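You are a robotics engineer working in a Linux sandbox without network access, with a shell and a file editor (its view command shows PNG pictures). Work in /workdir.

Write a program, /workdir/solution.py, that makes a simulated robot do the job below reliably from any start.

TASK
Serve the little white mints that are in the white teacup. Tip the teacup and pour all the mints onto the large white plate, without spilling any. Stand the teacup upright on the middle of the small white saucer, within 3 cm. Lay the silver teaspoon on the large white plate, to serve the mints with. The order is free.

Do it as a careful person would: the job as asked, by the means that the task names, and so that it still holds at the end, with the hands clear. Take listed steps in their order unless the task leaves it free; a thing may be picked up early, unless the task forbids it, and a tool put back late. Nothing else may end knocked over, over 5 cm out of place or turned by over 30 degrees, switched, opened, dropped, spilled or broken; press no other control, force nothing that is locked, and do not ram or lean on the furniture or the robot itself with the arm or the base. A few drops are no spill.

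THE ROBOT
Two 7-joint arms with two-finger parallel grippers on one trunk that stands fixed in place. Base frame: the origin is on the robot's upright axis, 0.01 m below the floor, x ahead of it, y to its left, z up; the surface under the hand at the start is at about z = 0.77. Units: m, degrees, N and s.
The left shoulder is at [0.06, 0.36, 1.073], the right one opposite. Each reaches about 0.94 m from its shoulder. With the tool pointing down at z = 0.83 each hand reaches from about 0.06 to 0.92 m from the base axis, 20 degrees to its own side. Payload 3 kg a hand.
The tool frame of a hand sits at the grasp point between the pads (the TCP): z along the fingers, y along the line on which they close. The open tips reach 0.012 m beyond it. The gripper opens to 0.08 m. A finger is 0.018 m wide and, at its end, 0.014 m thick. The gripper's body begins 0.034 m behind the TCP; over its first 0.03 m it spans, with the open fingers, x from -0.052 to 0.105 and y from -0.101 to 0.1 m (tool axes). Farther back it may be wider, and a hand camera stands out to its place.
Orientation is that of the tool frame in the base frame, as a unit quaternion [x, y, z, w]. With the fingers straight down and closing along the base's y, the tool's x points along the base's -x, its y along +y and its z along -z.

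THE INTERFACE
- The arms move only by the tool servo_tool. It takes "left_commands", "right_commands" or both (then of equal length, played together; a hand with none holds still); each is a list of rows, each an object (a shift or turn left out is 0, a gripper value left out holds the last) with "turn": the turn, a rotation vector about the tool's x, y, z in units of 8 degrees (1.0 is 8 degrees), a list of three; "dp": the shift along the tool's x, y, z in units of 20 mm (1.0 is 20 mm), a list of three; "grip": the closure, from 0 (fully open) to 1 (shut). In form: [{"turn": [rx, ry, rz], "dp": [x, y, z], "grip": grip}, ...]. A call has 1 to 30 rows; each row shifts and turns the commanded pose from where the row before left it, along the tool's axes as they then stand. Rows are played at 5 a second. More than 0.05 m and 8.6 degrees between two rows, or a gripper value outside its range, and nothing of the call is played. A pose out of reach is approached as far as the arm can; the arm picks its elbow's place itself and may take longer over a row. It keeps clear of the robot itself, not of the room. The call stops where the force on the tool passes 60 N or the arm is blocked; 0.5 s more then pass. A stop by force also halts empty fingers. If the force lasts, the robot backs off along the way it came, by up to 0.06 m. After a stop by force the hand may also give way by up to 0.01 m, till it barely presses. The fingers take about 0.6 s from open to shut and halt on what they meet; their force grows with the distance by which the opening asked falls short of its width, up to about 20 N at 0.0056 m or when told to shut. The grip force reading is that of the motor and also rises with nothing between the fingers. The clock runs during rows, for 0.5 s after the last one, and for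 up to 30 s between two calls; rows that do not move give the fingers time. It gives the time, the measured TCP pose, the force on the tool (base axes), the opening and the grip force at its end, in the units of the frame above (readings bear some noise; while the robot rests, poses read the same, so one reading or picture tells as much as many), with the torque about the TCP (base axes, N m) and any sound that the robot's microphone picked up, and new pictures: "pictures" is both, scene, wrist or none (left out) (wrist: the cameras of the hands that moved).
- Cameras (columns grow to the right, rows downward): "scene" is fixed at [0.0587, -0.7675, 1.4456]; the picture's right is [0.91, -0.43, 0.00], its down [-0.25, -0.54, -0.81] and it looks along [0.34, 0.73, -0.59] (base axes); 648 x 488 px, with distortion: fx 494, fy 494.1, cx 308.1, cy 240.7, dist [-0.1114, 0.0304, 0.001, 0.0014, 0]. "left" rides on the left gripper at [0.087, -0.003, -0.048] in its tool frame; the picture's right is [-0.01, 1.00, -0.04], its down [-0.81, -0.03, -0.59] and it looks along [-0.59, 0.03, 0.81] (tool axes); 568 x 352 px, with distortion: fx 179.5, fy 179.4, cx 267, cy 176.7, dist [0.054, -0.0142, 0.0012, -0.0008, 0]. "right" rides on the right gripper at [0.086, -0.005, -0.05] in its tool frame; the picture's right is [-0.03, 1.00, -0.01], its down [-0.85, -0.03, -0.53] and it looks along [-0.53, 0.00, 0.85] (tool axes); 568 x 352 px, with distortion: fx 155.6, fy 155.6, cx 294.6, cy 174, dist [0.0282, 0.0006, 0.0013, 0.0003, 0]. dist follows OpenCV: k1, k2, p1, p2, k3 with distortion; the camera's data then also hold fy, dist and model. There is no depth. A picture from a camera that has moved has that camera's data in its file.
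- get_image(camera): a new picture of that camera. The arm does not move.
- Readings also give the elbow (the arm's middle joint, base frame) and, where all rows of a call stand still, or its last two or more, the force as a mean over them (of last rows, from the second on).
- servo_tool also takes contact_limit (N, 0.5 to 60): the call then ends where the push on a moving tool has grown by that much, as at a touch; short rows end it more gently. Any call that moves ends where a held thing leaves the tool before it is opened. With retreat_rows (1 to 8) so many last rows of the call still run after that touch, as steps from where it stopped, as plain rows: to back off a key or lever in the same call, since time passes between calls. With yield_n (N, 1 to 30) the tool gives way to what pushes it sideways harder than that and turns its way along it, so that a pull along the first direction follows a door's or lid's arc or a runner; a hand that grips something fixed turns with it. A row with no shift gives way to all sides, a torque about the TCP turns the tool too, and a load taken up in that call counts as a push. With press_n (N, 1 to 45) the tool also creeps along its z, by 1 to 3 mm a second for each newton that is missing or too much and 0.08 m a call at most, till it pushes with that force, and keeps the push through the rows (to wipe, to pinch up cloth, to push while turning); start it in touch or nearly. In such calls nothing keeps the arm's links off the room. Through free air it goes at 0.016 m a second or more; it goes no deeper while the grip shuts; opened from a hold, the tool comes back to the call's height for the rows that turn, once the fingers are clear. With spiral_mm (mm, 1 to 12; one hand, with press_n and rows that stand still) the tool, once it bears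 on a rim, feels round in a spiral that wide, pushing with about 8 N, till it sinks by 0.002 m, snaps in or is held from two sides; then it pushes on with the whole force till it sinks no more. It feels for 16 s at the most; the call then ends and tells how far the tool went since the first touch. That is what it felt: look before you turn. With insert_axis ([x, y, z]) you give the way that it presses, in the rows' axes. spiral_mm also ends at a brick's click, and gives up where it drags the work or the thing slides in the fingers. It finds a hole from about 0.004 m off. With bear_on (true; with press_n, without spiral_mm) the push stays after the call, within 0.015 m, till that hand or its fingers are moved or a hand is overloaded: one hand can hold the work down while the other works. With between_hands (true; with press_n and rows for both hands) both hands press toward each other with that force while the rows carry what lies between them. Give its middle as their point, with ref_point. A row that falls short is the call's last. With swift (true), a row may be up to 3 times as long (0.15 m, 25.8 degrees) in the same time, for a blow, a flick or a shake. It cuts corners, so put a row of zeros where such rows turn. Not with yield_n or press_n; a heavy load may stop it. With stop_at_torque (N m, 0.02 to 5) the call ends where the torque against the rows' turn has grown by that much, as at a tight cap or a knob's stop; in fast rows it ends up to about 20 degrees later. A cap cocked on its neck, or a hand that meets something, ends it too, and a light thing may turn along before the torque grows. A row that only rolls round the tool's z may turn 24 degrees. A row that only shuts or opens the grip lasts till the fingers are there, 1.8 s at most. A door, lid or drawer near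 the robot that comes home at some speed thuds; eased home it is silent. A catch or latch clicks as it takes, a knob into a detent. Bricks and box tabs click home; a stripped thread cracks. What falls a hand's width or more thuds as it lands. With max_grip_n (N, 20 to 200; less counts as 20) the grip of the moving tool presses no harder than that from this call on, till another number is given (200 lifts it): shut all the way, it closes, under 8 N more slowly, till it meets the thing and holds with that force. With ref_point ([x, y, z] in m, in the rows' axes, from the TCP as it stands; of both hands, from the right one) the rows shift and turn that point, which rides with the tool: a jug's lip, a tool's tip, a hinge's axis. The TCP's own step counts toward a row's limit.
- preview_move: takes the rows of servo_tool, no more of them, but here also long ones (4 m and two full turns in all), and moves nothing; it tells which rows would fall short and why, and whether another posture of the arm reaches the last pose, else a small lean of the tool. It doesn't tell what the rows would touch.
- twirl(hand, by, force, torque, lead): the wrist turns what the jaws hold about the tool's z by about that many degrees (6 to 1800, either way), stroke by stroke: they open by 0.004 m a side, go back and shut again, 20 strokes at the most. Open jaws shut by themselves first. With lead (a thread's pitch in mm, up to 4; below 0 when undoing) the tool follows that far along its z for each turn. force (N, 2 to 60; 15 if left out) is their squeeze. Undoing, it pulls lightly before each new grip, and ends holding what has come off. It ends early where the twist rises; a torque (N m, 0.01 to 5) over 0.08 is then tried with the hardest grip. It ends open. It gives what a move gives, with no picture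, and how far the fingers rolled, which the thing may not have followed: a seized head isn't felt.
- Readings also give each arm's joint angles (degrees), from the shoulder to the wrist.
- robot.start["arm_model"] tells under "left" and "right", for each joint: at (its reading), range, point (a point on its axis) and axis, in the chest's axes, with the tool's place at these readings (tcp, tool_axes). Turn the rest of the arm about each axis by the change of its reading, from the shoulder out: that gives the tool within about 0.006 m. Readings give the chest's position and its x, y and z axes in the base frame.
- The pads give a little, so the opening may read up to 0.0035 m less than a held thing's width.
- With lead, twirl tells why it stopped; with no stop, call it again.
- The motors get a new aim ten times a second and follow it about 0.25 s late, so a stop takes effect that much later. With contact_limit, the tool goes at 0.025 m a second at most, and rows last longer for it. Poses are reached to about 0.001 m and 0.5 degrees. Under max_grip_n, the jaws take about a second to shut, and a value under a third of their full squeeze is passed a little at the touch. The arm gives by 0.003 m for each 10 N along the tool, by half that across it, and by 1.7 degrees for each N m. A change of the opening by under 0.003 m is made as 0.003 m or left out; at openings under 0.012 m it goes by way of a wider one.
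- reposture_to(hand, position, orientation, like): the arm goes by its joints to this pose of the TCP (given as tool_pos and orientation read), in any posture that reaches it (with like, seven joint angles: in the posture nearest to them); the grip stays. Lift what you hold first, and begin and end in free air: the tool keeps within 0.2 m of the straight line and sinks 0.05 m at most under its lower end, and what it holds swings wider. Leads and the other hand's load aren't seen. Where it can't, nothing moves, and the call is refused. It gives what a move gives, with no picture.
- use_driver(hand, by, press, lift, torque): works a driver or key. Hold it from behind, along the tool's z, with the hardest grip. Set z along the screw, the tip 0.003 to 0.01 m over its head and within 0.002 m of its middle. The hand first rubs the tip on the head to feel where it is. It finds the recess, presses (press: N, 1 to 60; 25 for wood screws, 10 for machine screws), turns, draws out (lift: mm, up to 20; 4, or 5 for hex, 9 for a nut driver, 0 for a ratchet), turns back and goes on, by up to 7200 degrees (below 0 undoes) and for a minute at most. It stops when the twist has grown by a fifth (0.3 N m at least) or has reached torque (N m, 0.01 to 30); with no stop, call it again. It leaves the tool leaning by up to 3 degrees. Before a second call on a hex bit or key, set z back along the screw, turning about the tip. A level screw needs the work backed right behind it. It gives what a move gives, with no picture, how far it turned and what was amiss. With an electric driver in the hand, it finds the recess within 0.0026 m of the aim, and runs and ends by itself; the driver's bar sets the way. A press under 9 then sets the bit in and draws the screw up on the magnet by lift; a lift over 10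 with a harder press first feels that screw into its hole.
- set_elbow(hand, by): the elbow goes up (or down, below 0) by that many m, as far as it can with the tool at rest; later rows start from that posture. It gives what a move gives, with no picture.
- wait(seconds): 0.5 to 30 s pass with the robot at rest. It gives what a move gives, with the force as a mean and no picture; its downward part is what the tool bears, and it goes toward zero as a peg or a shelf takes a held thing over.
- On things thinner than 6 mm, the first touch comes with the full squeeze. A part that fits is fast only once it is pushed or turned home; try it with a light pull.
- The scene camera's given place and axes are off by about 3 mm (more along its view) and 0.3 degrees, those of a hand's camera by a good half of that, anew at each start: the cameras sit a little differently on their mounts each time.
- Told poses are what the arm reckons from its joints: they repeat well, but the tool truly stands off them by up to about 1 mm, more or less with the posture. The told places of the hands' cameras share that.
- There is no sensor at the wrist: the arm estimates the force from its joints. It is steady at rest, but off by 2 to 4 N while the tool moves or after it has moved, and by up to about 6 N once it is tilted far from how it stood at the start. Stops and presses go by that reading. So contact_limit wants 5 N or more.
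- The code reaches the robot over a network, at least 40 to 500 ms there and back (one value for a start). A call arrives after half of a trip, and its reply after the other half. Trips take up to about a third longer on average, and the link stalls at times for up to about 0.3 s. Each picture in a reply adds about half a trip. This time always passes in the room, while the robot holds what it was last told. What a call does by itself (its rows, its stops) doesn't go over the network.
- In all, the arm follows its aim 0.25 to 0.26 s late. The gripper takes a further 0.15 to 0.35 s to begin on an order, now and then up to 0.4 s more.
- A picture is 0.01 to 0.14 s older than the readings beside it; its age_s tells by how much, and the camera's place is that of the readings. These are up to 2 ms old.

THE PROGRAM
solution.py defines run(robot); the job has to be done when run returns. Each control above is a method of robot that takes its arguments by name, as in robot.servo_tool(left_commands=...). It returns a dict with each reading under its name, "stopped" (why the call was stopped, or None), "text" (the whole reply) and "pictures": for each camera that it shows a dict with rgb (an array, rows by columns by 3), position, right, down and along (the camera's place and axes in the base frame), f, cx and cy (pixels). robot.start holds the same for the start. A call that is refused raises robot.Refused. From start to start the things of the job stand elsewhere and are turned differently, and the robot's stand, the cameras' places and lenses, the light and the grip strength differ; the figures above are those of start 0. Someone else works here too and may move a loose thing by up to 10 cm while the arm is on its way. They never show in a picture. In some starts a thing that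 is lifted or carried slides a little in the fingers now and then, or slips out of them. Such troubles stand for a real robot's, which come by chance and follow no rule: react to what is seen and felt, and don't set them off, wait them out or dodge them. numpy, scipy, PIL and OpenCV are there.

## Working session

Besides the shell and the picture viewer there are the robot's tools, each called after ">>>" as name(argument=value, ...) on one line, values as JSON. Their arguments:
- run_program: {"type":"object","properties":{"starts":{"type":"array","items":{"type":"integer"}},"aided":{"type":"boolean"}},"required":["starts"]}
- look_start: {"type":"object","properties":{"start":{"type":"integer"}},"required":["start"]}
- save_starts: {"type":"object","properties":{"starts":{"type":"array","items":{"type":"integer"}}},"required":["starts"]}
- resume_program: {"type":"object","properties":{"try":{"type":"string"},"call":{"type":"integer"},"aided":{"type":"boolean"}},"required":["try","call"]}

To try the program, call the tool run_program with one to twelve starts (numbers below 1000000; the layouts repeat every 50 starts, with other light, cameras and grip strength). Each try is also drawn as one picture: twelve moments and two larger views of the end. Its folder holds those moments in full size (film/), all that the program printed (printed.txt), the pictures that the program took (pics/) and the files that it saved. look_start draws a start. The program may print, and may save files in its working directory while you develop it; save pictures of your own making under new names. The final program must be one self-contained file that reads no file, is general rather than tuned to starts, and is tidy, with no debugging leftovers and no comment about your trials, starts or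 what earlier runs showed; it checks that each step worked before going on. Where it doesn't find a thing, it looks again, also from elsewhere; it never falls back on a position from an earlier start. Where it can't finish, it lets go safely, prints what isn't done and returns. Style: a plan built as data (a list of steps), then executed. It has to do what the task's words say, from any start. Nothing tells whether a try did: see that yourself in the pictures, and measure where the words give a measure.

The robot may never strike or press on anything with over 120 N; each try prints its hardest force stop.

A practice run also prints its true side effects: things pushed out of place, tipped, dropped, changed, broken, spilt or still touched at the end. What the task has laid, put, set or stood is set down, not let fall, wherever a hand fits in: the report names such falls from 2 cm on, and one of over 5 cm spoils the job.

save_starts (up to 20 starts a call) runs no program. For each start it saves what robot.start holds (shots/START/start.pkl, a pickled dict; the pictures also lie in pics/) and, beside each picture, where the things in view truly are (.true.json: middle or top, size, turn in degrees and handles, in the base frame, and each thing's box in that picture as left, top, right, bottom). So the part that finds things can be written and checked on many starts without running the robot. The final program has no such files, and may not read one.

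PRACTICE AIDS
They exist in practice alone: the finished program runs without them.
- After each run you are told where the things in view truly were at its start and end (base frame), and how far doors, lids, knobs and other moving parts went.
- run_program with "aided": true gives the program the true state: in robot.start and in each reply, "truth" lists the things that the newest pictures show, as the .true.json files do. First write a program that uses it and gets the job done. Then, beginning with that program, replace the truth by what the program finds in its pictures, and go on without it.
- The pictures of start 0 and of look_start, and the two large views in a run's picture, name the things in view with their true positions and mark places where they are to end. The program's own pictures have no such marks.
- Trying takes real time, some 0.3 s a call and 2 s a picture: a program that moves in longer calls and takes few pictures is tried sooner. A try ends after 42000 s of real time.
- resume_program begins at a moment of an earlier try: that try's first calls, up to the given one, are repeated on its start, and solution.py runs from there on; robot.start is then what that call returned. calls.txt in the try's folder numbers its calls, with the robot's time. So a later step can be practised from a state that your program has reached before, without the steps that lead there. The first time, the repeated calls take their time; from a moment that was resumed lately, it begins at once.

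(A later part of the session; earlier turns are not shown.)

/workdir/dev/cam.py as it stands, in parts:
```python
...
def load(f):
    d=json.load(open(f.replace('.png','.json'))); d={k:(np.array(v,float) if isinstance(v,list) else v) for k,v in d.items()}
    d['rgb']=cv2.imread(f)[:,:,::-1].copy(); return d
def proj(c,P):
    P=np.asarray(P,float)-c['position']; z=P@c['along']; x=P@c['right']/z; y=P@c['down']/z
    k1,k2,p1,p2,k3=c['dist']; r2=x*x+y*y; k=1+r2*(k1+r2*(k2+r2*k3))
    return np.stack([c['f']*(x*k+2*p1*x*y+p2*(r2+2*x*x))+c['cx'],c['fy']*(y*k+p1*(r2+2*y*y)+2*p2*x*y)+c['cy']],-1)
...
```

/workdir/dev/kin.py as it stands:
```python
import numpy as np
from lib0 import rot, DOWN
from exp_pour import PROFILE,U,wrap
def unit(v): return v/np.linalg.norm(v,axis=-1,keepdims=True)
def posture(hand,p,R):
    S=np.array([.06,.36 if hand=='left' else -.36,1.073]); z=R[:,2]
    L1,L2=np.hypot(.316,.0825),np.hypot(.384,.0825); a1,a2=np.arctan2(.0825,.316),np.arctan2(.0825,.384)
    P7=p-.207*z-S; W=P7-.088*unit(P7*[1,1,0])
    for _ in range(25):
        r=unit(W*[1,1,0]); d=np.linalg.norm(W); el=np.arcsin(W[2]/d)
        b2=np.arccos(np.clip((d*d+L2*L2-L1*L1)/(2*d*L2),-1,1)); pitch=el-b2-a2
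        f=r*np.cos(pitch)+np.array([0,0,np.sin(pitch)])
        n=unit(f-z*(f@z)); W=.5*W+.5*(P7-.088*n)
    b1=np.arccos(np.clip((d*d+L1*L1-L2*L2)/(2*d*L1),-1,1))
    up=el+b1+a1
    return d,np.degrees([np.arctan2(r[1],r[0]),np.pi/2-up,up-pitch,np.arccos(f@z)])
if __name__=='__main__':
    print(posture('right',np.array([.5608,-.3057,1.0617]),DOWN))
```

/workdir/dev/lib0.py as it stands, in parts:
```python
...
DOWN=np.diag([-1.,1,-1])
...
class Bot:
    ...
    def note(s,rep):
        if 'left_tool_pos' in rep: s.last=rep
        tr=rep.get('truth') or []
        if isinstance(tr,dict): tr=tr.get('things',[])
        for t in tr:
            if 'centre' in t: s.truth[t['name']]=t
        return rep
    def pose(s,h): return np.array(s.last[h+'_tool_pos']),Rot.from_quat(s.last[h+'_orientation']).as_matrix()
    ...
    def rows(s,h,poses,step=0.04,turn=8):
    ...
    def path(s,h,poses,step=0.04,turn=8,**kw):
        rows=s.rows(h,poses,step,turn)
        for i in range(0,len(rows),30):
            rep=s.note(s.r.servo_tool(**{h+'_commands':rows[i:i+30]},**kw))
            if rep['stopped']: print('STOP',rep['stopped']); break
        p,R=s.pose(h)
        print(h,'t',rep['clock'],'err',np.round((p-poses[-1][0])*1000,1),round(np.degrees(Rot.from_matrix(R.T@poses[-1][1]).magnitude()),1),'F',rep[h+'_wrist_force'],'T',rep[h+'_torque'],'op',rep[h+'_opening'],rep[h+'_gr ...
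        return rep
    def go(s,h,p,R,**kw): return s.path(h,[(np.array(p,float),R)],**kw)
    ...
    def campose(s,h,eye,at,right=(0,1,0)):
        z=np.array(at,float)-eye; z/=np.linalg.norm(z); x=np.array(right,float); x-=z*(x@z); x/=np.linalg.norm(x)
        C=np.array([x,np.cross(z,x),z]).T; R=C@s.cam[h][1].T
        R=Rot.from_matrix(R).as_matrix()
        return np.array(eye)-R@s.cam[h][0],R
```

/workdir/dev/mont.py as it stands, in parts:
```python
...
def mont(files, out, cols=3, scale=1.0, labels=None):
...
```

```bash
cd /workdir; d=$(ls -d runs/* | tail -1); grep -o "^[0-9]* {.*foot_top_z[^]]*" $d/printed.txt | sed "s/'name.*'centre'//; s/'size[^]]*//"; grep ^right $d/printed.txt | sed -n '6,8p;19,21p' | cut -c1-170; python3 - $d <<'E'
import sys,glob; sys.path.insert(0,'dev')
from cam import *; from mont import *
d=sys.argv[1]
f=sorted(glob.glob(d+'/pics/*scene.png'))[2:]
ims=[]
for x in f:
    c=load(x); u,v=proj(c,[.451,-.257,.79]).astype(int); ims.append(cv2.resize(c['rgb'][v-70:v+70,u-90:u+90,::-1],None,fx=2,fy=2,interpolation=cv2.INTER_CUBIC))
mont(ims,'tmp/a.jpg',4,labels=range(70,200,5))
f=sorted(glob.glob(d+'/pics/*right.png'))
mont([f[-8],f[-6],f[-3],f[-1]],'tmp/b.jpg',2)
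E
```

```text
65 {: [0.457, -0.33, 0.819], ], 'yaw': -144.0, 'tilt': 65, 'foot_top_z': [0.743, 0.896
70 {: [0.458, -0.329, 0.82], ], 'yaw': -148.0, 'tilt': 70, 'foot_top_z': [0.744, 0.896
75 {: [0.456, -0.324, 0.821], ], 'yaw': -152.0, 'tilt': 75, 'foot_top_z': [0.745, 0.896
80 {: [0.456, -0.321, 0.822], ], 'yaw': -157.0, 'tilt': 80, 'foot_top_z': [0.748, 0.896
85 {: [0.456, -0.317, 0.824], ], 'yaw': -161.0, 'tilt': 85, 'foot_top_z': [0.751, 0.896
90 {: [0.454, -0.312, 0.827], ], 'yaw': -166.0, 'tilt': 90, 'foot_top_z': [0.757, 0.897
95 {: [0.453, -0.307, 0.829], ], 'yaw': -171.0, 'tilt': 95, 'foot_top_z': [0.757, 0.901
100 {: [0.453, -0.303, 0.832], ], 'yaw': -177.0, 'tilt': 100, 'foot_top_z': [0.757, 0.906
105 {: [0.452, -0.297, 0.834], ], 'yaw': 178.0, 'tilt': 105, 'foot_top_z': [0.759, 0.91
110 {: [0.451, -0.292, 0.835], ], 'yaw': 174.0, 'tilt': 110, 'foot_top_z': [0.759, 0.912
115 {: [0.45, -0.288, 0.836], ], 'yaw': 169.0, 'tilt': 115, 'foot_top_z': [0.759, 0.913
120 {: [0.449, -0.281, 0.837], ], 'yaw': 166.0, 'tilt': 119, 'foot_top_z': [0.761, 0.914
125 {: [0.448, -0.276, 0.838], ], 'yaw': 162.0, 'tilt': 125, 'foot_top_z': [0.762, 0.913
right t 20.8 err [-1.3  0.7 -1.9] 0.2 F [1.2, 1.4, -3.2] T [-0.2, 0.19, 0.35] op 0.0046 62.8 q [-53.1, 21.8, 48.4, 139.4, 24.9, 42.7, -124.2]
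right t 23.8 err [ 0.7 -0.5  0.1] 0.2 F [-0.5, -1.6, -2.1] T [0.12, -0.1, -0.11] op 0.0046 62.7 q [-10.8, 16.6, 23.1, 140.1, -50.3, 42.0, -41.3]
right t 26.2 err [-0.7  0.5  0.8] 0.5 F [-0.9, -3.0, -2.7] T [0.19, -0.15, -0.19] op 0.0046 63.1 q [-7.7, 17.7, 22.8, 138.6, -53.0, 47.3, -36.6]
right t 56.3 err [0.4 1.  0.4] 0.6 F [-1.5, -3.9, 0.4] T [-0.25, -0.17, -0.28] op 0.0046 62.7 q [23.3, 44.0, 15.2, 115.7, -64.4, 103.4, -11.4]
right t 59.1 err [-0.1  0.2  0.3] 0.2 F [-0.5, -1.2, 1.9] T [-0.4, -0.08, -0.38] op 0.0046 63.3 q [25.8, 47.3, 13.8, 112.9, -64.7, 108.1, -11.1]
right t 65.2 err [0.1 1.  0.1] 0.8 F [0.2, 0.6, -5.2] T [0.14, 0.04, 0.33] op 0.0046 62.7 q [-37.1, 13.9, 33.4, 138.8, 34.0, 48.0, -129.4]
```

View /workdir/tmp/a.jpg

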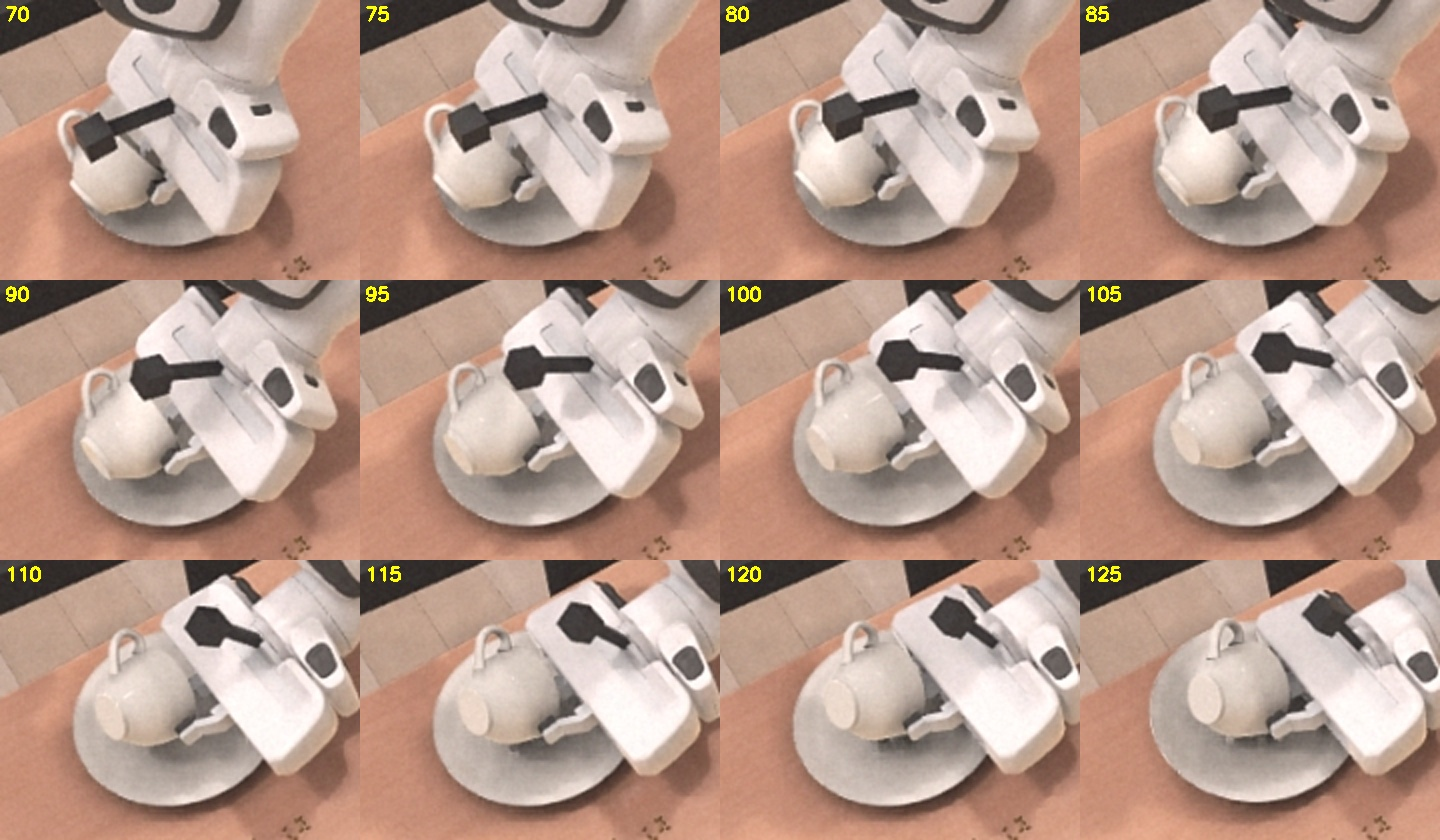

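View /workdir/tmp/b.jpg

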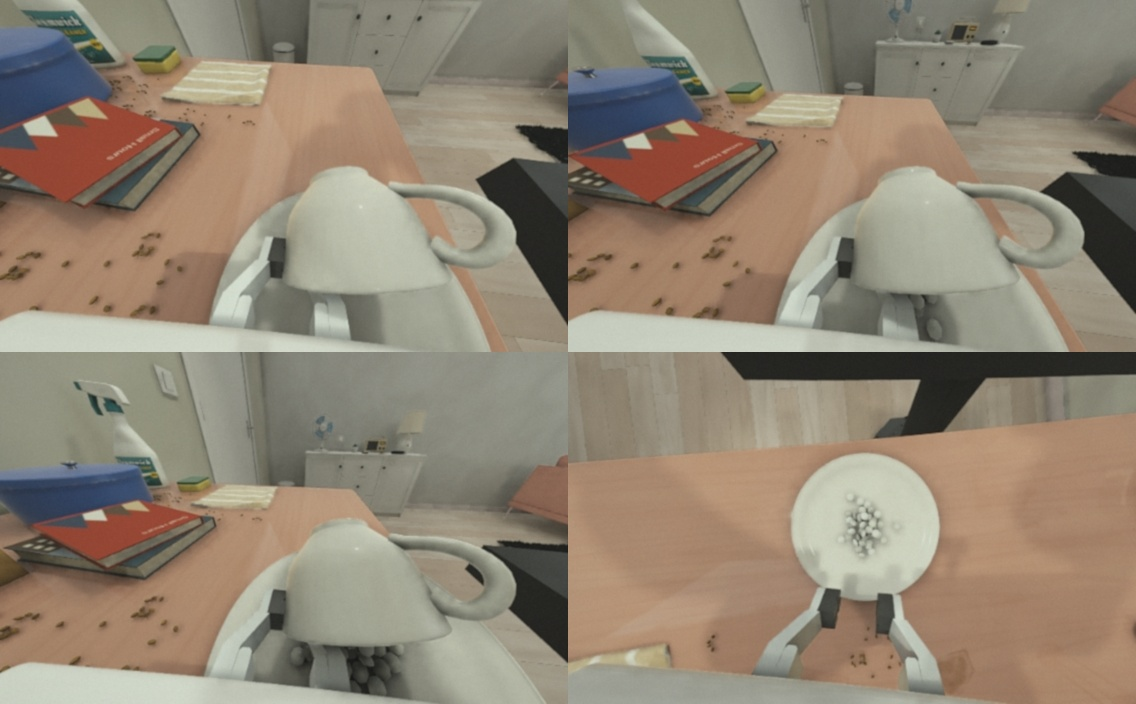

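```bash
cd /workdir
cat dev/lib0.py - > solution.py <<'E'
def run(robot):
    b=Bot(robot); D={'survey':[],'spoon':[],'cup':[],'truth':[]}
    def shot(h,key):
        rep=b.note(robot.get_image(camera=h)); p=dict(rep['pictures'][h]); p['hand']=h; p['tool']=b.pose(h); p['truth']=rep['truth']; p['opening']=b.last[h+'_opening']; D[key].append(p)
    def view(h,x,y,t,z=1.13):
        e=np.array([x,y,z]); return b.campose(h,e,e+[np.tan(np.radians(t)),0,-1])
    L=[(.66,.36,22),(.63,.17,22),(.54,0.,22),(.38,0.,8),(.42,.17,8),(.42,.36,8)]
    R=[(.60,-.12,22),(.62,-.31,22),(.56,-.48,22),(.38,-.48,8),(.40,-.31,8),(.42,-.12,8)]
    for l,r in zip(L,R):
        a=b.rows('left',[view('left',*l)]); c=b.rows('right',[view('right',*r)]); n=max(len(a),len(c))+1
        rep=b.note(robot.servo_tool(left_commands=a+[{}]*(n-len(a)),right_commands=c+[{}]*(n-len(c))))
        if rep['stopped']: print(rep['stopped'])
        shot('left','survey'); shot('right','survey')
    import io,contextlib
    with contextlib.redirect_stdout(io.StringIO()):
      for h,key,name in(('right','cup','teacup'),('left','spoon','teaspoon')):
        s=np.array(b.truth[name]['centre']); s[2]=.77; sh=np.array([.06,.36 if h=='left' else -.36,.77]); d=np.linalg.norm(s-sh); u=(s-sh)/d; v=np.cross([0,0,1],u)
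        far=min(0.04,0.64-d)
        for du,dv in((far-.09,-.06),(far-.09,.06),(far,.06),(far,-.06)):
            e=s+du*u+dv*v+[0,0,.27]
            b.go(h,*b.campose(h,e,e+u*.33+[0,0,-1],right=v)); shot(h,key)
        if h=='right': b.go(h,[.45,-.4,1.08],DOWN)
    pickle.dump(D,open('data.pkl','wb'))
E
cp solution.py dev/exp_collect.py
```

```text
(no output)
```

>>> run_program(starts=[0,1,2,3,4,5,6,7,8,9], aided=true)

```text
start 0: the program ran to its end; ended at 32 s after 35 calls; force stops 0; side effects: none; picture: runs/006_start0/film.png
truly, at the start (base frame, m): teacup middle [0.466, 0.086, 0.801], turned -167.0 degrees; side plate middle [0.346, -0.34, 0.78], turned 55.0 degrees; saucer top [0.396, 0.289, 0.776], turned 59.0 degrees; teaspoon middle [0.715, 0.135, 0.777], turned 102.0 degrees; poetry book middle [0.612, -0.419, 0.802], turned 78.0 degrees; travel book middle [0.612, -0.419, 0.782], turned 91.0 degrees; tumbler middle [0.587, 0.172, 0.816], turned 42.0 degrees; tea timer middle [0.72, -0.018, 0.828], turned 85.0 degrees; mug middle [0.704, 0.288, 0.817], turned -148.0 degrees; saucer middle [0.396, 0.289, 0.78], turned 59.0 degrees; mug middle [0.575, 0.39, 0.817], turned -156.0 degrees
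truly, at the end (base frame, m): teacup middle [0.466, 0.086, 0.801], turned -167.0 degrees; side plate middle [0.346, -0.34, 0.78], turned 55.0 degrees; saucer top [0.396, 0.289, 0.776], turned 59.0 degrees; teaspoon middle [0.715, 0.135, 0.777], turned 102.0 degrees; tea timer middle [0.72, -0.018, 0.828], turned 85.0 degrees; sugar bowl lid middle [0.854, 0.143, 0.846], turned 77.0 degrees; tumbler middle [0.587, 0.172, 0.816], turned 42.0 degrees; sugar bowl middle [0.854, 0.143, 0.802], turned 77.0 degrees; mug middle [0.704, 0.288, 0.817], turned -148.0 degrees; lid middle [1.0, 0.078, 0.877], turned 102.0 degrees; teapot lid middle [0.919, 0.283, 0.899], turned 100.0 degrees; teapot middle [0.92, 0.28, 0.829], turned 100.0 degrees; poetry book middle [0.612, -0.419, 0.802], turned 78.0 degrees; tea tin middle [1.0, 0.078, 0.826], turned 102.0 degrees; travel book middle [0.612, -0.419, 0.782], turned 91.0 degrees; mug middle [0.575, 0.39, 0.817], turned -156.0 degrees
truly, parts that move: kettle lid turns from 0 (shut) to 82 (open) degrees: -0 at the start, -0 to -0 on the way, -0 at the end

start 1: the program ran to its end; ended at 32 s after 35 calls; force stops 0; side effects: none; picture: runs/006_start1/film.png
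truly, at the start (base frame, m): teacup middle [0.611, 0.007, 0.787], turned -100.0 degrees; side plate middle [0.348, -0.337, 0.766], turned -80.0 degrees; saucer top [0.394, 0.302, 0.763], turned 159.0 degrees; teaspoon middle [0.753, 0.254, 0.763], turned 95.0 degrees; tumbler middle [0.596, 0.21, 0.802], turned 40.0 degrees; poetry book middle [0.628, -0.364, 0.789], turned 137.0 degrees; travel book middle [0.628, -0.364, 0.768], turned 150.0 degrees; mug middle [0.641, 0.327, 0.804], turned -105.0 degrees; saucer middle [0.394, 0.302, 0.766], turned 159.0 degrees; tea timer middle [0.769, 0.12, 0.814], turned 86.0 degrees
truly, at the end (base frame, m): teacup middle [0.611, 0.007, 0.787], turned -100.0 degrees; side plate middle [0.348, -0.337, 0.766], turned -80.0 degrees; saucer top [0.394, 0.302, 0.763], turned 159.0 degrees; teaspoon middle [0.753, 0.254, 0.763], turned 95.0 degrees; tea timer middle [0.769, 0.12, 0.814], turned 86.0 degrees; sugar bowl lid middle [0.89, 0.18, 0.832], turned 54.0 degrees; sugar bowl middle [0.89, 0.18, 0.789], turned 54.0 degrees; tumbler middle [0.596, 0.21, 0.802], turned 40.0 degrees; mug middle [0.641, 0.327, 0.804], turned -105.0 degrees; lid middle [1.021, 0.229, 0.864], turned 45.0 degrees; tea tin middle [1.021, 0.229, 0.813], turned 45.0 degrees; teapot lid middle [0.983, 0.394, 0.885], turned 143.0 degrees; poetry book middle [0.628, -0.364, 0.789], turned 137.0 degrees; teapot middle [0.986, 0.392, 0.816], turned 143.0 degrees; milk jug middle [0.806, 0.5, 0.806], turned -179.0 degrees; travel book middle [0.628, -0.364, 0.768], turned 150.0 degrees
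truly, parts that move: kettle lid turns from 0 (shut) to 82 (open) degrees: -0 at the start, -0 to -0 on the way, -0 at the end

start 2: the program ran to its end; ended at 37 s after 35 calls; force stops 0; side effects: none; picture: runs/006_start2/film.png
truly, at the start (base frame, m): teacup middle [0.641, 0.001, 0.791], turned -178.0 degrees; side plate middle [0.37, -0.446, 0.77], turned -3.0 degrees; saucer top [0.455, -0.091, 0.766], turned 19.0 degrees; teaspoon middle [0.815, 0.088, 0.767], turned -82.0 degrees; poetry book middle [0.614, -0.486, 0.791], turned 51.0 degrees; travel book middle [0.614, -0.486, 0.771], turned 64.0 degrees; saucer middle [0.455, -0.091, 0.77], turned 19.0 degrees; tumbler middle [0.654, 0.181, 0.806], turned 75.0 degrees; tea timer middle [0.779, -0.048, 0.823], turned 62.0 degrees
truly, at the end (base frame, m): teacup middle [0.641, 0.001, 0.791], turned -178.0 degrees; side plate middle [0.37, -0.446, 0.77], turned -3.0 degrees; saucer top [0.455, -0.091, 0.766], turned 19.0 degrees; teaspoon middle [0.815, 0.088, 0.767], turned -82.0 degrees; tea timer middle [0.779, -0.048, 0.823], turned 62.0 degrees; tumbler middle [0.654, 0.181, 0.806], turned 75.0 degrees; sugar bowl lid middle [0.91, 0.084, 0.836], turned 74.0 degrees; sugar bowl middle [0.91, 0.084, 0.792], turned 74.0 degrees; mug middle [0.706, 0.289, 0.807], turned 139.0 degrees; lid middle [1.034, 0.072, 0.867], turned 119.0 degrees; poetry book middle [0.614, -0.486, 0.791], turned 51.0 degrees; travel book middle [0.614, -0.486, 0.771], turned 64.0 degrees; tea tin middle [1.034, 0.072, 0.816], turned 119.0 degrees; saucer middle [0.455, -0.091, 0.77], turned 19.0 degrees; teapot lid middle [1.025, 0.251, 0.889], turned 47.0 degrees; milk jug middle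 [0.852, 0.377, 0.81], turned -164.0 degrees
truly, parts that move: kettle lid turns from 0 (shut) to 82 (open) degrees: -0 at the start, -0 to -0 on the way, -0 at the end

start 3: the program ran to its end; ended at 32 s after 35 calls; force stops 0; side effects: none; picture: runs/006_start3/film.png
truly, at the start (base frame, m): teacup middle [0.677, -0.28, 0.784], turned -176.0 degrees; side plate middle [0.4, -0.382, 0.763], turned 177.0 degrees; saucer top [0.453, -0.103, 0.759], turned -157.0 degrees; teaspoon middle [0.836, 0.124, 0.76], turned 75.0 degrees; tumbler middle [0.685, 0.056, 0.799], turned 136.0 degrees; tea timer middle [0.778, -0.03, 0.815], turned 29.0 degrees; saucer middle [0.453, -0.103, 0.763], turned -157.0 degrees; mug middle [0.764, 0.21, 0.8], turned -130.0 degrees; sugar bowl lid middle [0.896, 0.033, 0.829], turned 121.0 degrees; sugar bowl middle [0.896, 0.033, 0.785], turned 121.0 degrees
truly, at the end (base frame, m): teacup middle [0.677, -0.28, 0.784], turned -176.0 degrees; side plate middle [0.4, -0.382, 0.763], turned 177.0 degrees; saucer top [0.453, -0.103, 0.759], turned -157.0 degrees; teaspoon middle [0.836, 0.124, 0.76], turned 75.0 degrees; tumbler middle [0.685, 0.056, 0.799], turned 136.0 degrees; tea timer middle [0.778, -0.03, 0.815], turned 29.0 degrees; mug middle [0.764, 0.21, 0.8], turned -130.0 degrees; sugar bowl lid middle [0.896, 0.033, 0.829], turned 121.0 degrees; sugar bowl middle [0.896, 0.033, 0.785], turned 121.0 degrees; milk jug middle [0.906, 0.326, 0.803], turned 156.0 degrees; lid middle [1.069, 0.054, 0.86], turned 127.0 degrees; mug middle [0.755, 0.437, 0.8], turned 132.0 degrees; tea tin middle [1.069, 0.054, 0.809], turned 127.0 degrees; saucer middle [0.453, -0.103, 0.763], turned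 -157.0 degrees; teapot lid middle [1.092, 0.244, 0.882], turned 102.0 degrees; teapot middle [1.093, 0.241, 0.812], turned 102.0 degrees
truly, parts that move: kettle lid turns from 0 (shut) to 82 (open) degrees: -0 at the start, -0 to -0 on the way, -0 at the end

start 4: the program ran to its end; ended at 50 s after 35 calls; force stops 0; side effects: none; picture: runs/006_start4/film.png
truly, at the start (base frame, m): teacup middle [0.355, 0.016, 0.797], turned -44.0 degrees; side plate middle [0.379, -0.263, 0.776], turned 92.0 degrees; saucer top [0.326, 0.308, 0.773], turned 18.0 degrees; teaspoon middle [0.573, 0.122, 0.774], turned 39.0 degrees; tumbler middle [0.552, 0.239, 0.812], turned 110.0 degrees; tea timer middle [0.691, 0.074, 0.829], turned 110.0 degrees; mug middle [0.601, 0.401, 0.814], turned -112.0 degrees; sugar bowl lid middle [0.829, 0.234, 0.842], turned 122.0 degrees; sugar bowl middle [0.829, 0.234, 0.799], turned 122.0 degrees; poetry book middle [0.639, -0.422, 0.798], turned 34.0 degrees; travel book middle [0.639, -0.422, 0.778], turned 47.0 degrees; lid middle [0.961, 0.214, 0.874], turned 87.0 degrees; mug middle [0.576, 0.544, 0.814], turned 123.0 degrees; teapot lid middle [0.917, 0.439, 0.895], turned 98.0 degrees
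truly, at the end (base frame, m): teacup middle [0.355, 0.016, 0.797], turned -44.0 degrees; side plate middle [0.379, -0.263, 0.776], turned 92.0 degrees; saucer top [0.326, 0.308, 0.773], turned 18.0 degrees; teaspoon middle [0.573, 0.122, 0.774], turned 39.0 degrees; tea timer middle [0.691, 0.074, 0.829], turned 110.0 degrees; tumbler middle [0.552, 0.239, 0.812], turned 110.0 degrees; sugar bowl lid middle [0.829, 0.234, 0.842], turned 122.0 degrees; sugar bowl middle [0.829, 0.234, 0.799], turned 122.0 degrees; poetry book middle [0.639, -0.422, 0.798], turned 34.0 degrees; wooden tray middle [0.908, -0.106, 0.796], turned 90.0 degrees; travel book middle [0.639, -0.422, 0.778], turned 47.0 degrees; lid middle [0.961, 0.214, 0.874], turned 87.0 degrees; tea tin middle [0.961, 0.214, 0.823], turned 87.0 degrees; mug middle [0.601, 0.401, 0.814], turned -112.0 degrees; napkin middle [0.629, -0.665, 0.768], its own corners [[0.737, -0.759, 0.767], [0.737, -0.753, 0.768], [0.73, -0.755, 0.769], [0.726, -0.758, 0.771]], 26% lying open
truly, parts that move: kettle lid turns from 0 (shut) to 82 (open) degrees: -0 at the start, -0 to -0 on the way, -0 at the end

start 5: the program ran to its end; ended at 37 s after 35 calls; force stops 0; side effects: none; picture: runs/006_start5/film.png
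truly, at the start (base frame, m): teacup middle [0.393, 0.021, 0.797], turned 123.0 degrees; side plate middle [0.458, -0.211, 0.776], turned 74.0 degrees; saucer top [0.381, 0.187, 0.773], turned 169.0 degrees; teaspoon middle [0.623, 0.151, 0.774], turned -163.0 degrees; tumbler middle [0.569, 0.316, 0.812], turned 57.0 degrees; poetry book middle [0.768, -0.381, 0.799], turned 92.0 degrees; mug middle [0.696, 0.406, 0.814], turned 150.0 degrees; travel book middle [0.768, -0.381, 0.778], turned 105.0 degrees; sugar bowl lid middle [0.819, 0.295, 0.842], turned 140.0 degrees; tea timer middle [0.749, 0.147, 0.825], turned 95.0 degrees; sugar bowl middle [0.819, 0.295, 0.799], turned 140.0 degrees; saucer middle [0.381, 0.187, 0.776], turned 169.0 degrees; milk jug middle [0.768, 0.536, 0.816], turned 149.0 degrees; mug middle [0.632, 0.578, 0.814], turned -147.0 degrees
truly, at the end (base frame, m): teacup middle [0.393, 0.021, 0.797], turned 123.0 degrees; side plate middle [0.458, -0.211, 0.776], turned 74.0 degrees; saucer top [0.381, 0.187, 0.773], turned 169.0 degrees; teaspoon middle [0.623, 0.151, 0.774], turned -163.0 degrees; tea timer middle [0.749, 0.147, 0.825], turned 95.0 degrees; sugar bowl lid middle [0.819, 0.295, 0.842], turned 140.0 degrees; sugar bowl middle [0.819, 0.295, 0.799], turned 140.0 degrees; wooden tray middle [0.953, -0.045, 0.795], turned 95.0 degrees; tumbler middle [0.569, 0.316, 0.812], turned 57.0 degrees; mug middle [0.696, 0.406, 0.814], turned 150.0 degrees; lid middle [1.02, 0.276, 0.874], turned 56.0 degrees; saucer middle [0.381, 0.187, 0.776], turned 169.0 degrees; tea tin middle [1.02, 0.276, 0.823], turned 56.0 degrees; poetry book middle [0.768, -0.381, 0.799], turned 92.0 degrees; travel book middle [0.768, -0.381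, 0.778], turned 105.0 degrees
truly, parts that move: kettle lid turns from 0 (shut) to 82 (open) degrees: -0 at the start, -0 to -0 on the way, -0 at the end

start 6: the program ran to its end; ended at 33 s after 35 calls; force stops 0; side effects: none; picture: runs/006_start6/film.png
truly, at the start (base frame, m): teacup middle [0.593, -0.034, 0.794], turned -99.0 degrees; side plate middle [0.488, -0.18, 0.773], turned 159.0 degrees; saucer top [0.397, 0.107, 0.769], turned 100.0 degrees; teaspoon middle [0.629, 0.08, 0.77], turned 166.0 degrees; poetry book middle [0.6, -0.43, 0.795], turned 35.0 degrees; travel book middle [0.6, -0.43, 0.774], turned 48.0 degrees; tumbler middle [0.62, 0.183, 0.809], turned 76.0 degrees; saucer middle [0.397, 0.107, 0.773], turned 100.0 degrees; tea timer middle [0.695, -0.02, 0.82], turned 87.0 degrees; mug middle [0.66, 0.312, 0.81], turned 176.0 degrees; lid middle [0.863, -0.564, 0.851], turned 138.0 degrees
truly, at the end (base frame, m): teacup middle [0.593, -0.034, 0.794], turned -99.0 degrees; side plate middle [0.488, -0.18, 0.773], turned 159.0 degrees; saucer top [0.397, 0.107, 0.769], turned 100.0 degrees; teaspoon middle [0.629, 0.08, 0.77], turned 166.0 degrees; tea timer middle [0.695, -0.02, 0.82], turned 87.0 degrees; sugar bowl lid middle [0.84, 0.126, 0.839], turned 29.0 degrees; tumbler middle [0.62, 0.183, 0.809], turned 76.0 degrees; sugar bowl middle [0.84, 0.126, 0.795], turned 29.0 degrees; poetry book middle [0.6, -0.43, 0.795], turned 35.0 degrees; travel book middle [0.6, -0.43, 0.774], turned 48.0 degrees; saucer middle [0.397, 0.107, 0.773], turned 100.0 degrees; mug middle [0.66, 0.312, 0.81], turned 176.0 degrees; lid middle [1.016, 0.077, 0.87], turned 105.0 degrees; wooden tray middle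 [0.908, -0.223, 0.791], turned 85.0 degrees; tea tin middle [1.016, 0.077, 0.819], turned 105.0 degrees; teapot lid middle [0.966, 0.247, 0.892], turned 134.0 degrees
truly, parts that move: kettle lid turns from 0 (shut) to 82 (open) degrees: -0 at the start, -0 to -0 on the way, -0 at the end

start 7: the program ran to its end; ended at 31 s after 35 calls; force stops 0; side effects: none; picture: runs/006_start7/film.png
truly, at the start (base frame, m): teacup middle [0.481, 0.029, 0.786], turned -124.0 degrees; side plate middle [0.451, -0.257, 0.765], turned 143.0 degrees; saucer top [0.403, 0.223, 0.761], turned -167.0 degrees; teaspoon middle [0.641, 0.172, 0.762], turned -144.0 degrees; tumbler middle [0.65, 0.294, 0.801], turned 125.0 degrees; saucer middle [0.403, 0.223, 0.765], turned -167.0 degrees; mug middle [0.606, 0.401, 0.802], turned -180.0 degrees; tea timer middle [0.734, 0.15, 0.816], turned 91.0 degrees; sugar bowl lid middle [0.802, 0.292, 0.831], turned 109.0 degrees; sugar bowl middle [0.802, 0.292, 0.787], turned 109.0 degrees; mug middle [0.569, 0.556, 0.802], turned 114.0 degrees
truly, at the end (base frame, m): teacup middle [0.481, 0.029, 0.786], turned -124.0 degrees; side plate middle [0.451, -0.257, 0.765], turned 143.0 degrees; saucer top [0.403, 0.223, 0.761], turned -167.0 degrees; teaspoon middle [0.641, 0.172, 0.762], turned -144.0 degrees; tea timer middle [0.734, 0.15, 0.816], turned 91.0 degrees; sugar bowl lid middle [0.802, 0.292, 0.831], turned 109.0 degrees; tumbler middle [0.65, 0.294, 0.801], turned 125.0 degrees; sugar bowl middle [0.802, 0.292, 0.787], turned 109.0 degrees; wooden tray middle [0.96, -0.049, 0.783], turned 95.0 degrees; lid middle [1.029, 0.259, 0.862], turned 109.0 degrees; mug middle [0.606, 0.401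, 0.802], turned -180.0 degrees; tea tin middle [1.029, 0.259, 0.811], turned 109.0 degrees; saucer middle [0.403, 0.223, 0.765], turned -167.0 degrees; poetry book middle [0.784, -0.368, 0.785], turned 77.0 degrees
truly, parts that move: kettle lid turns from 0 (shut) to 82 (open) degrees: -0 at the start, -0 to -0 on the way, -0 at the end

start 8: the program ran to its end; ended at 38 s after 35 calls; force stops 0; side effects: none; picture: runs/006_start8/film.png
truly, at the start (base frame, m): teacup middle [0.6, 0.03, 0.799], turned 96.0 degrees; side plate middle [0.396, -0.357, 0.778], turned 22.0 degrees; saucer top [0.439, 0.293, 0.774], turned -124.0 degrees; teaspoon middle [0.796, 0.21, 0.775], turned 79.0 degrees; tumbler middle [0.621, 0.21, 0.814], turned 138.0 degrees; saucer middle [0.439, 0.293, 0.778], turned -124.0 degrees; tea timer middle [0.765, 0.077, 0.828], turned 95.0 degrees; mug middle [0.779, 0.351, 0.815], turned -165.0 degrees; mug middle [0.667, 0.532, 0.815], turned 125.0 degrees; sugar bowl lid middle [0.881, 0.206, 0.844], turned 95.0 degrees; poetry book middle [0.714, -0.44, 0.799], turned 124.0 degrees; sugar bowl middle [0.881, 0.206, 0.8], turned 95.0 degrees; milk jug middle [0.795, 0.483, 0.818], turned 171.0 degrees; travel book middle [0.714, -0.44, 0.78], turned 137.0 degrees
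truly, at the end (base frame, m): teacup middle [0.6, 0.03, 0.799], turned 96.0 degrees; side plate middle [0.396, -0.357, 0.778], turned 22.0 degrees; saucer top [0.439, 0.293, 0.774], turned -124.0 degrees; teaspoon middle [0.796, 0.21, 0.775], turned 79.0 degrees; tea timer middle [0.765, 0.077, 0.828], turned 95.0 degrees; sugar bowl lid middle [0.881, 0.206, 0.844], turned 95.0 degrees; tumbler middle [0.621, 0.21, 0.814], turned 138.0 degrees; sugar bowl middle [0.881, 0.206, 0.8], turned 95.0 degrees; mug middle [0.779, 0.351, 0.815], turned -165.0 degrees; lid middle [1.049, 0.179, 0.875], turned 95.0 degrees; tea tin middle [1.049, 0.179, 0.824], turned 95.0 degrees; teapot lid middle [0.994, 0.38, 0.897], turned 155.0 degrees; milk jug middle [0.795, 0.483, 0.818], turned 171.0 degrees; teapot middle [0.997, 0.378, 0.827], turned 155.0 degrees; saucer middle [0.439, 0.293, 0.778], turned -124.0 degrees; poetry book middle [0.714, -0.44, 0.799], turned 124.0 degrees
truly, parts that move: kettle lid turns from 0 (shut) to 82 (open) degrees: -0 at the start, -0 to -0 on the way, -0 at the end

start 9: the program ran to its end; ended at 34 s after 35 calls; force stops 0; side effects: none; picture: runs/006_start9/film.png
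truly, at the start (base frame, m): teacup middle [0.595, -0.097, 0.791], turned 126.0 degrees; side plate middle [0.378, -0.453, 0.77], turned -163.0 degrees; saucer top [0.418, 0.127, 0.766], turned -33.0 degrees; teaspoon middle [0.785, 0.215, 0.767], turned 77.0 degrees; poetry book middle [0.642, -0.489, 0.792], turned 97.0 degrees; saucer middle [0.418, 0.127, 0.77], turned -33.0 degrees; tumbler middle [0.685, 0.169, 0.806], turned 53.0 degrees; travel book middle [0.642, -0.489, 0.772], turned 110.0 degrees; tea timer middle [0.749, 0.003, 0.821], turned 108.0 degrees; mug middle [0.702, 0.296, 0.808], turned -153.0 degrees
truly, at the end (base frame, m): teacup middle [0.595, -0.097, 0.791], turned 126.0 degrees; side plate middle [0.378, -0.453, 0.77], turned -163.0 degrees; saucer top [0.418, 0.127, 0.766], turned -33.0 degrees; teaspoon middle [0.785, 0.215, 0.767], turned 77.0 degrees; tumbler middle [0.685, 0.169, 0.806], turned 53.0 degrees; sugar bowl lid middle [0.891, 0.161, 0.836], turned 40.0 degrees; mug middle [0.702, 0.296, 0.808], turned -153.0 degrees; tea timer middle [0.749, 0.003, 0.821], turned 108.0 degrees; sugar bowl middle [0.891, 0.161, 0.793], turned 40.0 degrees; mug middle [0.673, 0.422, 0.808], turned 105.0 degrees; lid middle [1.031, 0.089, 0.867], turned 82.0 degrees; milk jug middle [0.808, 0.423, 0.81], turned -173.0 degrees; teapot lid middle [1.005, 0.327, 0.889], turned 147.0 degrees; tea tin middle [1.031, 0.089, 0.817], turned 82.0 degrees; teapot middle [1.008, 0.325, 0.819], turned 147.0 degrees; poetry book middle [0.642, -0.489, 0.792], turned 97.0 degrees
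truly, parts that move: kettle lid turns from 0 (shut) to 82 (open) degrees: -0 at the start, -0 to -0 on the way, -0 at the end
```

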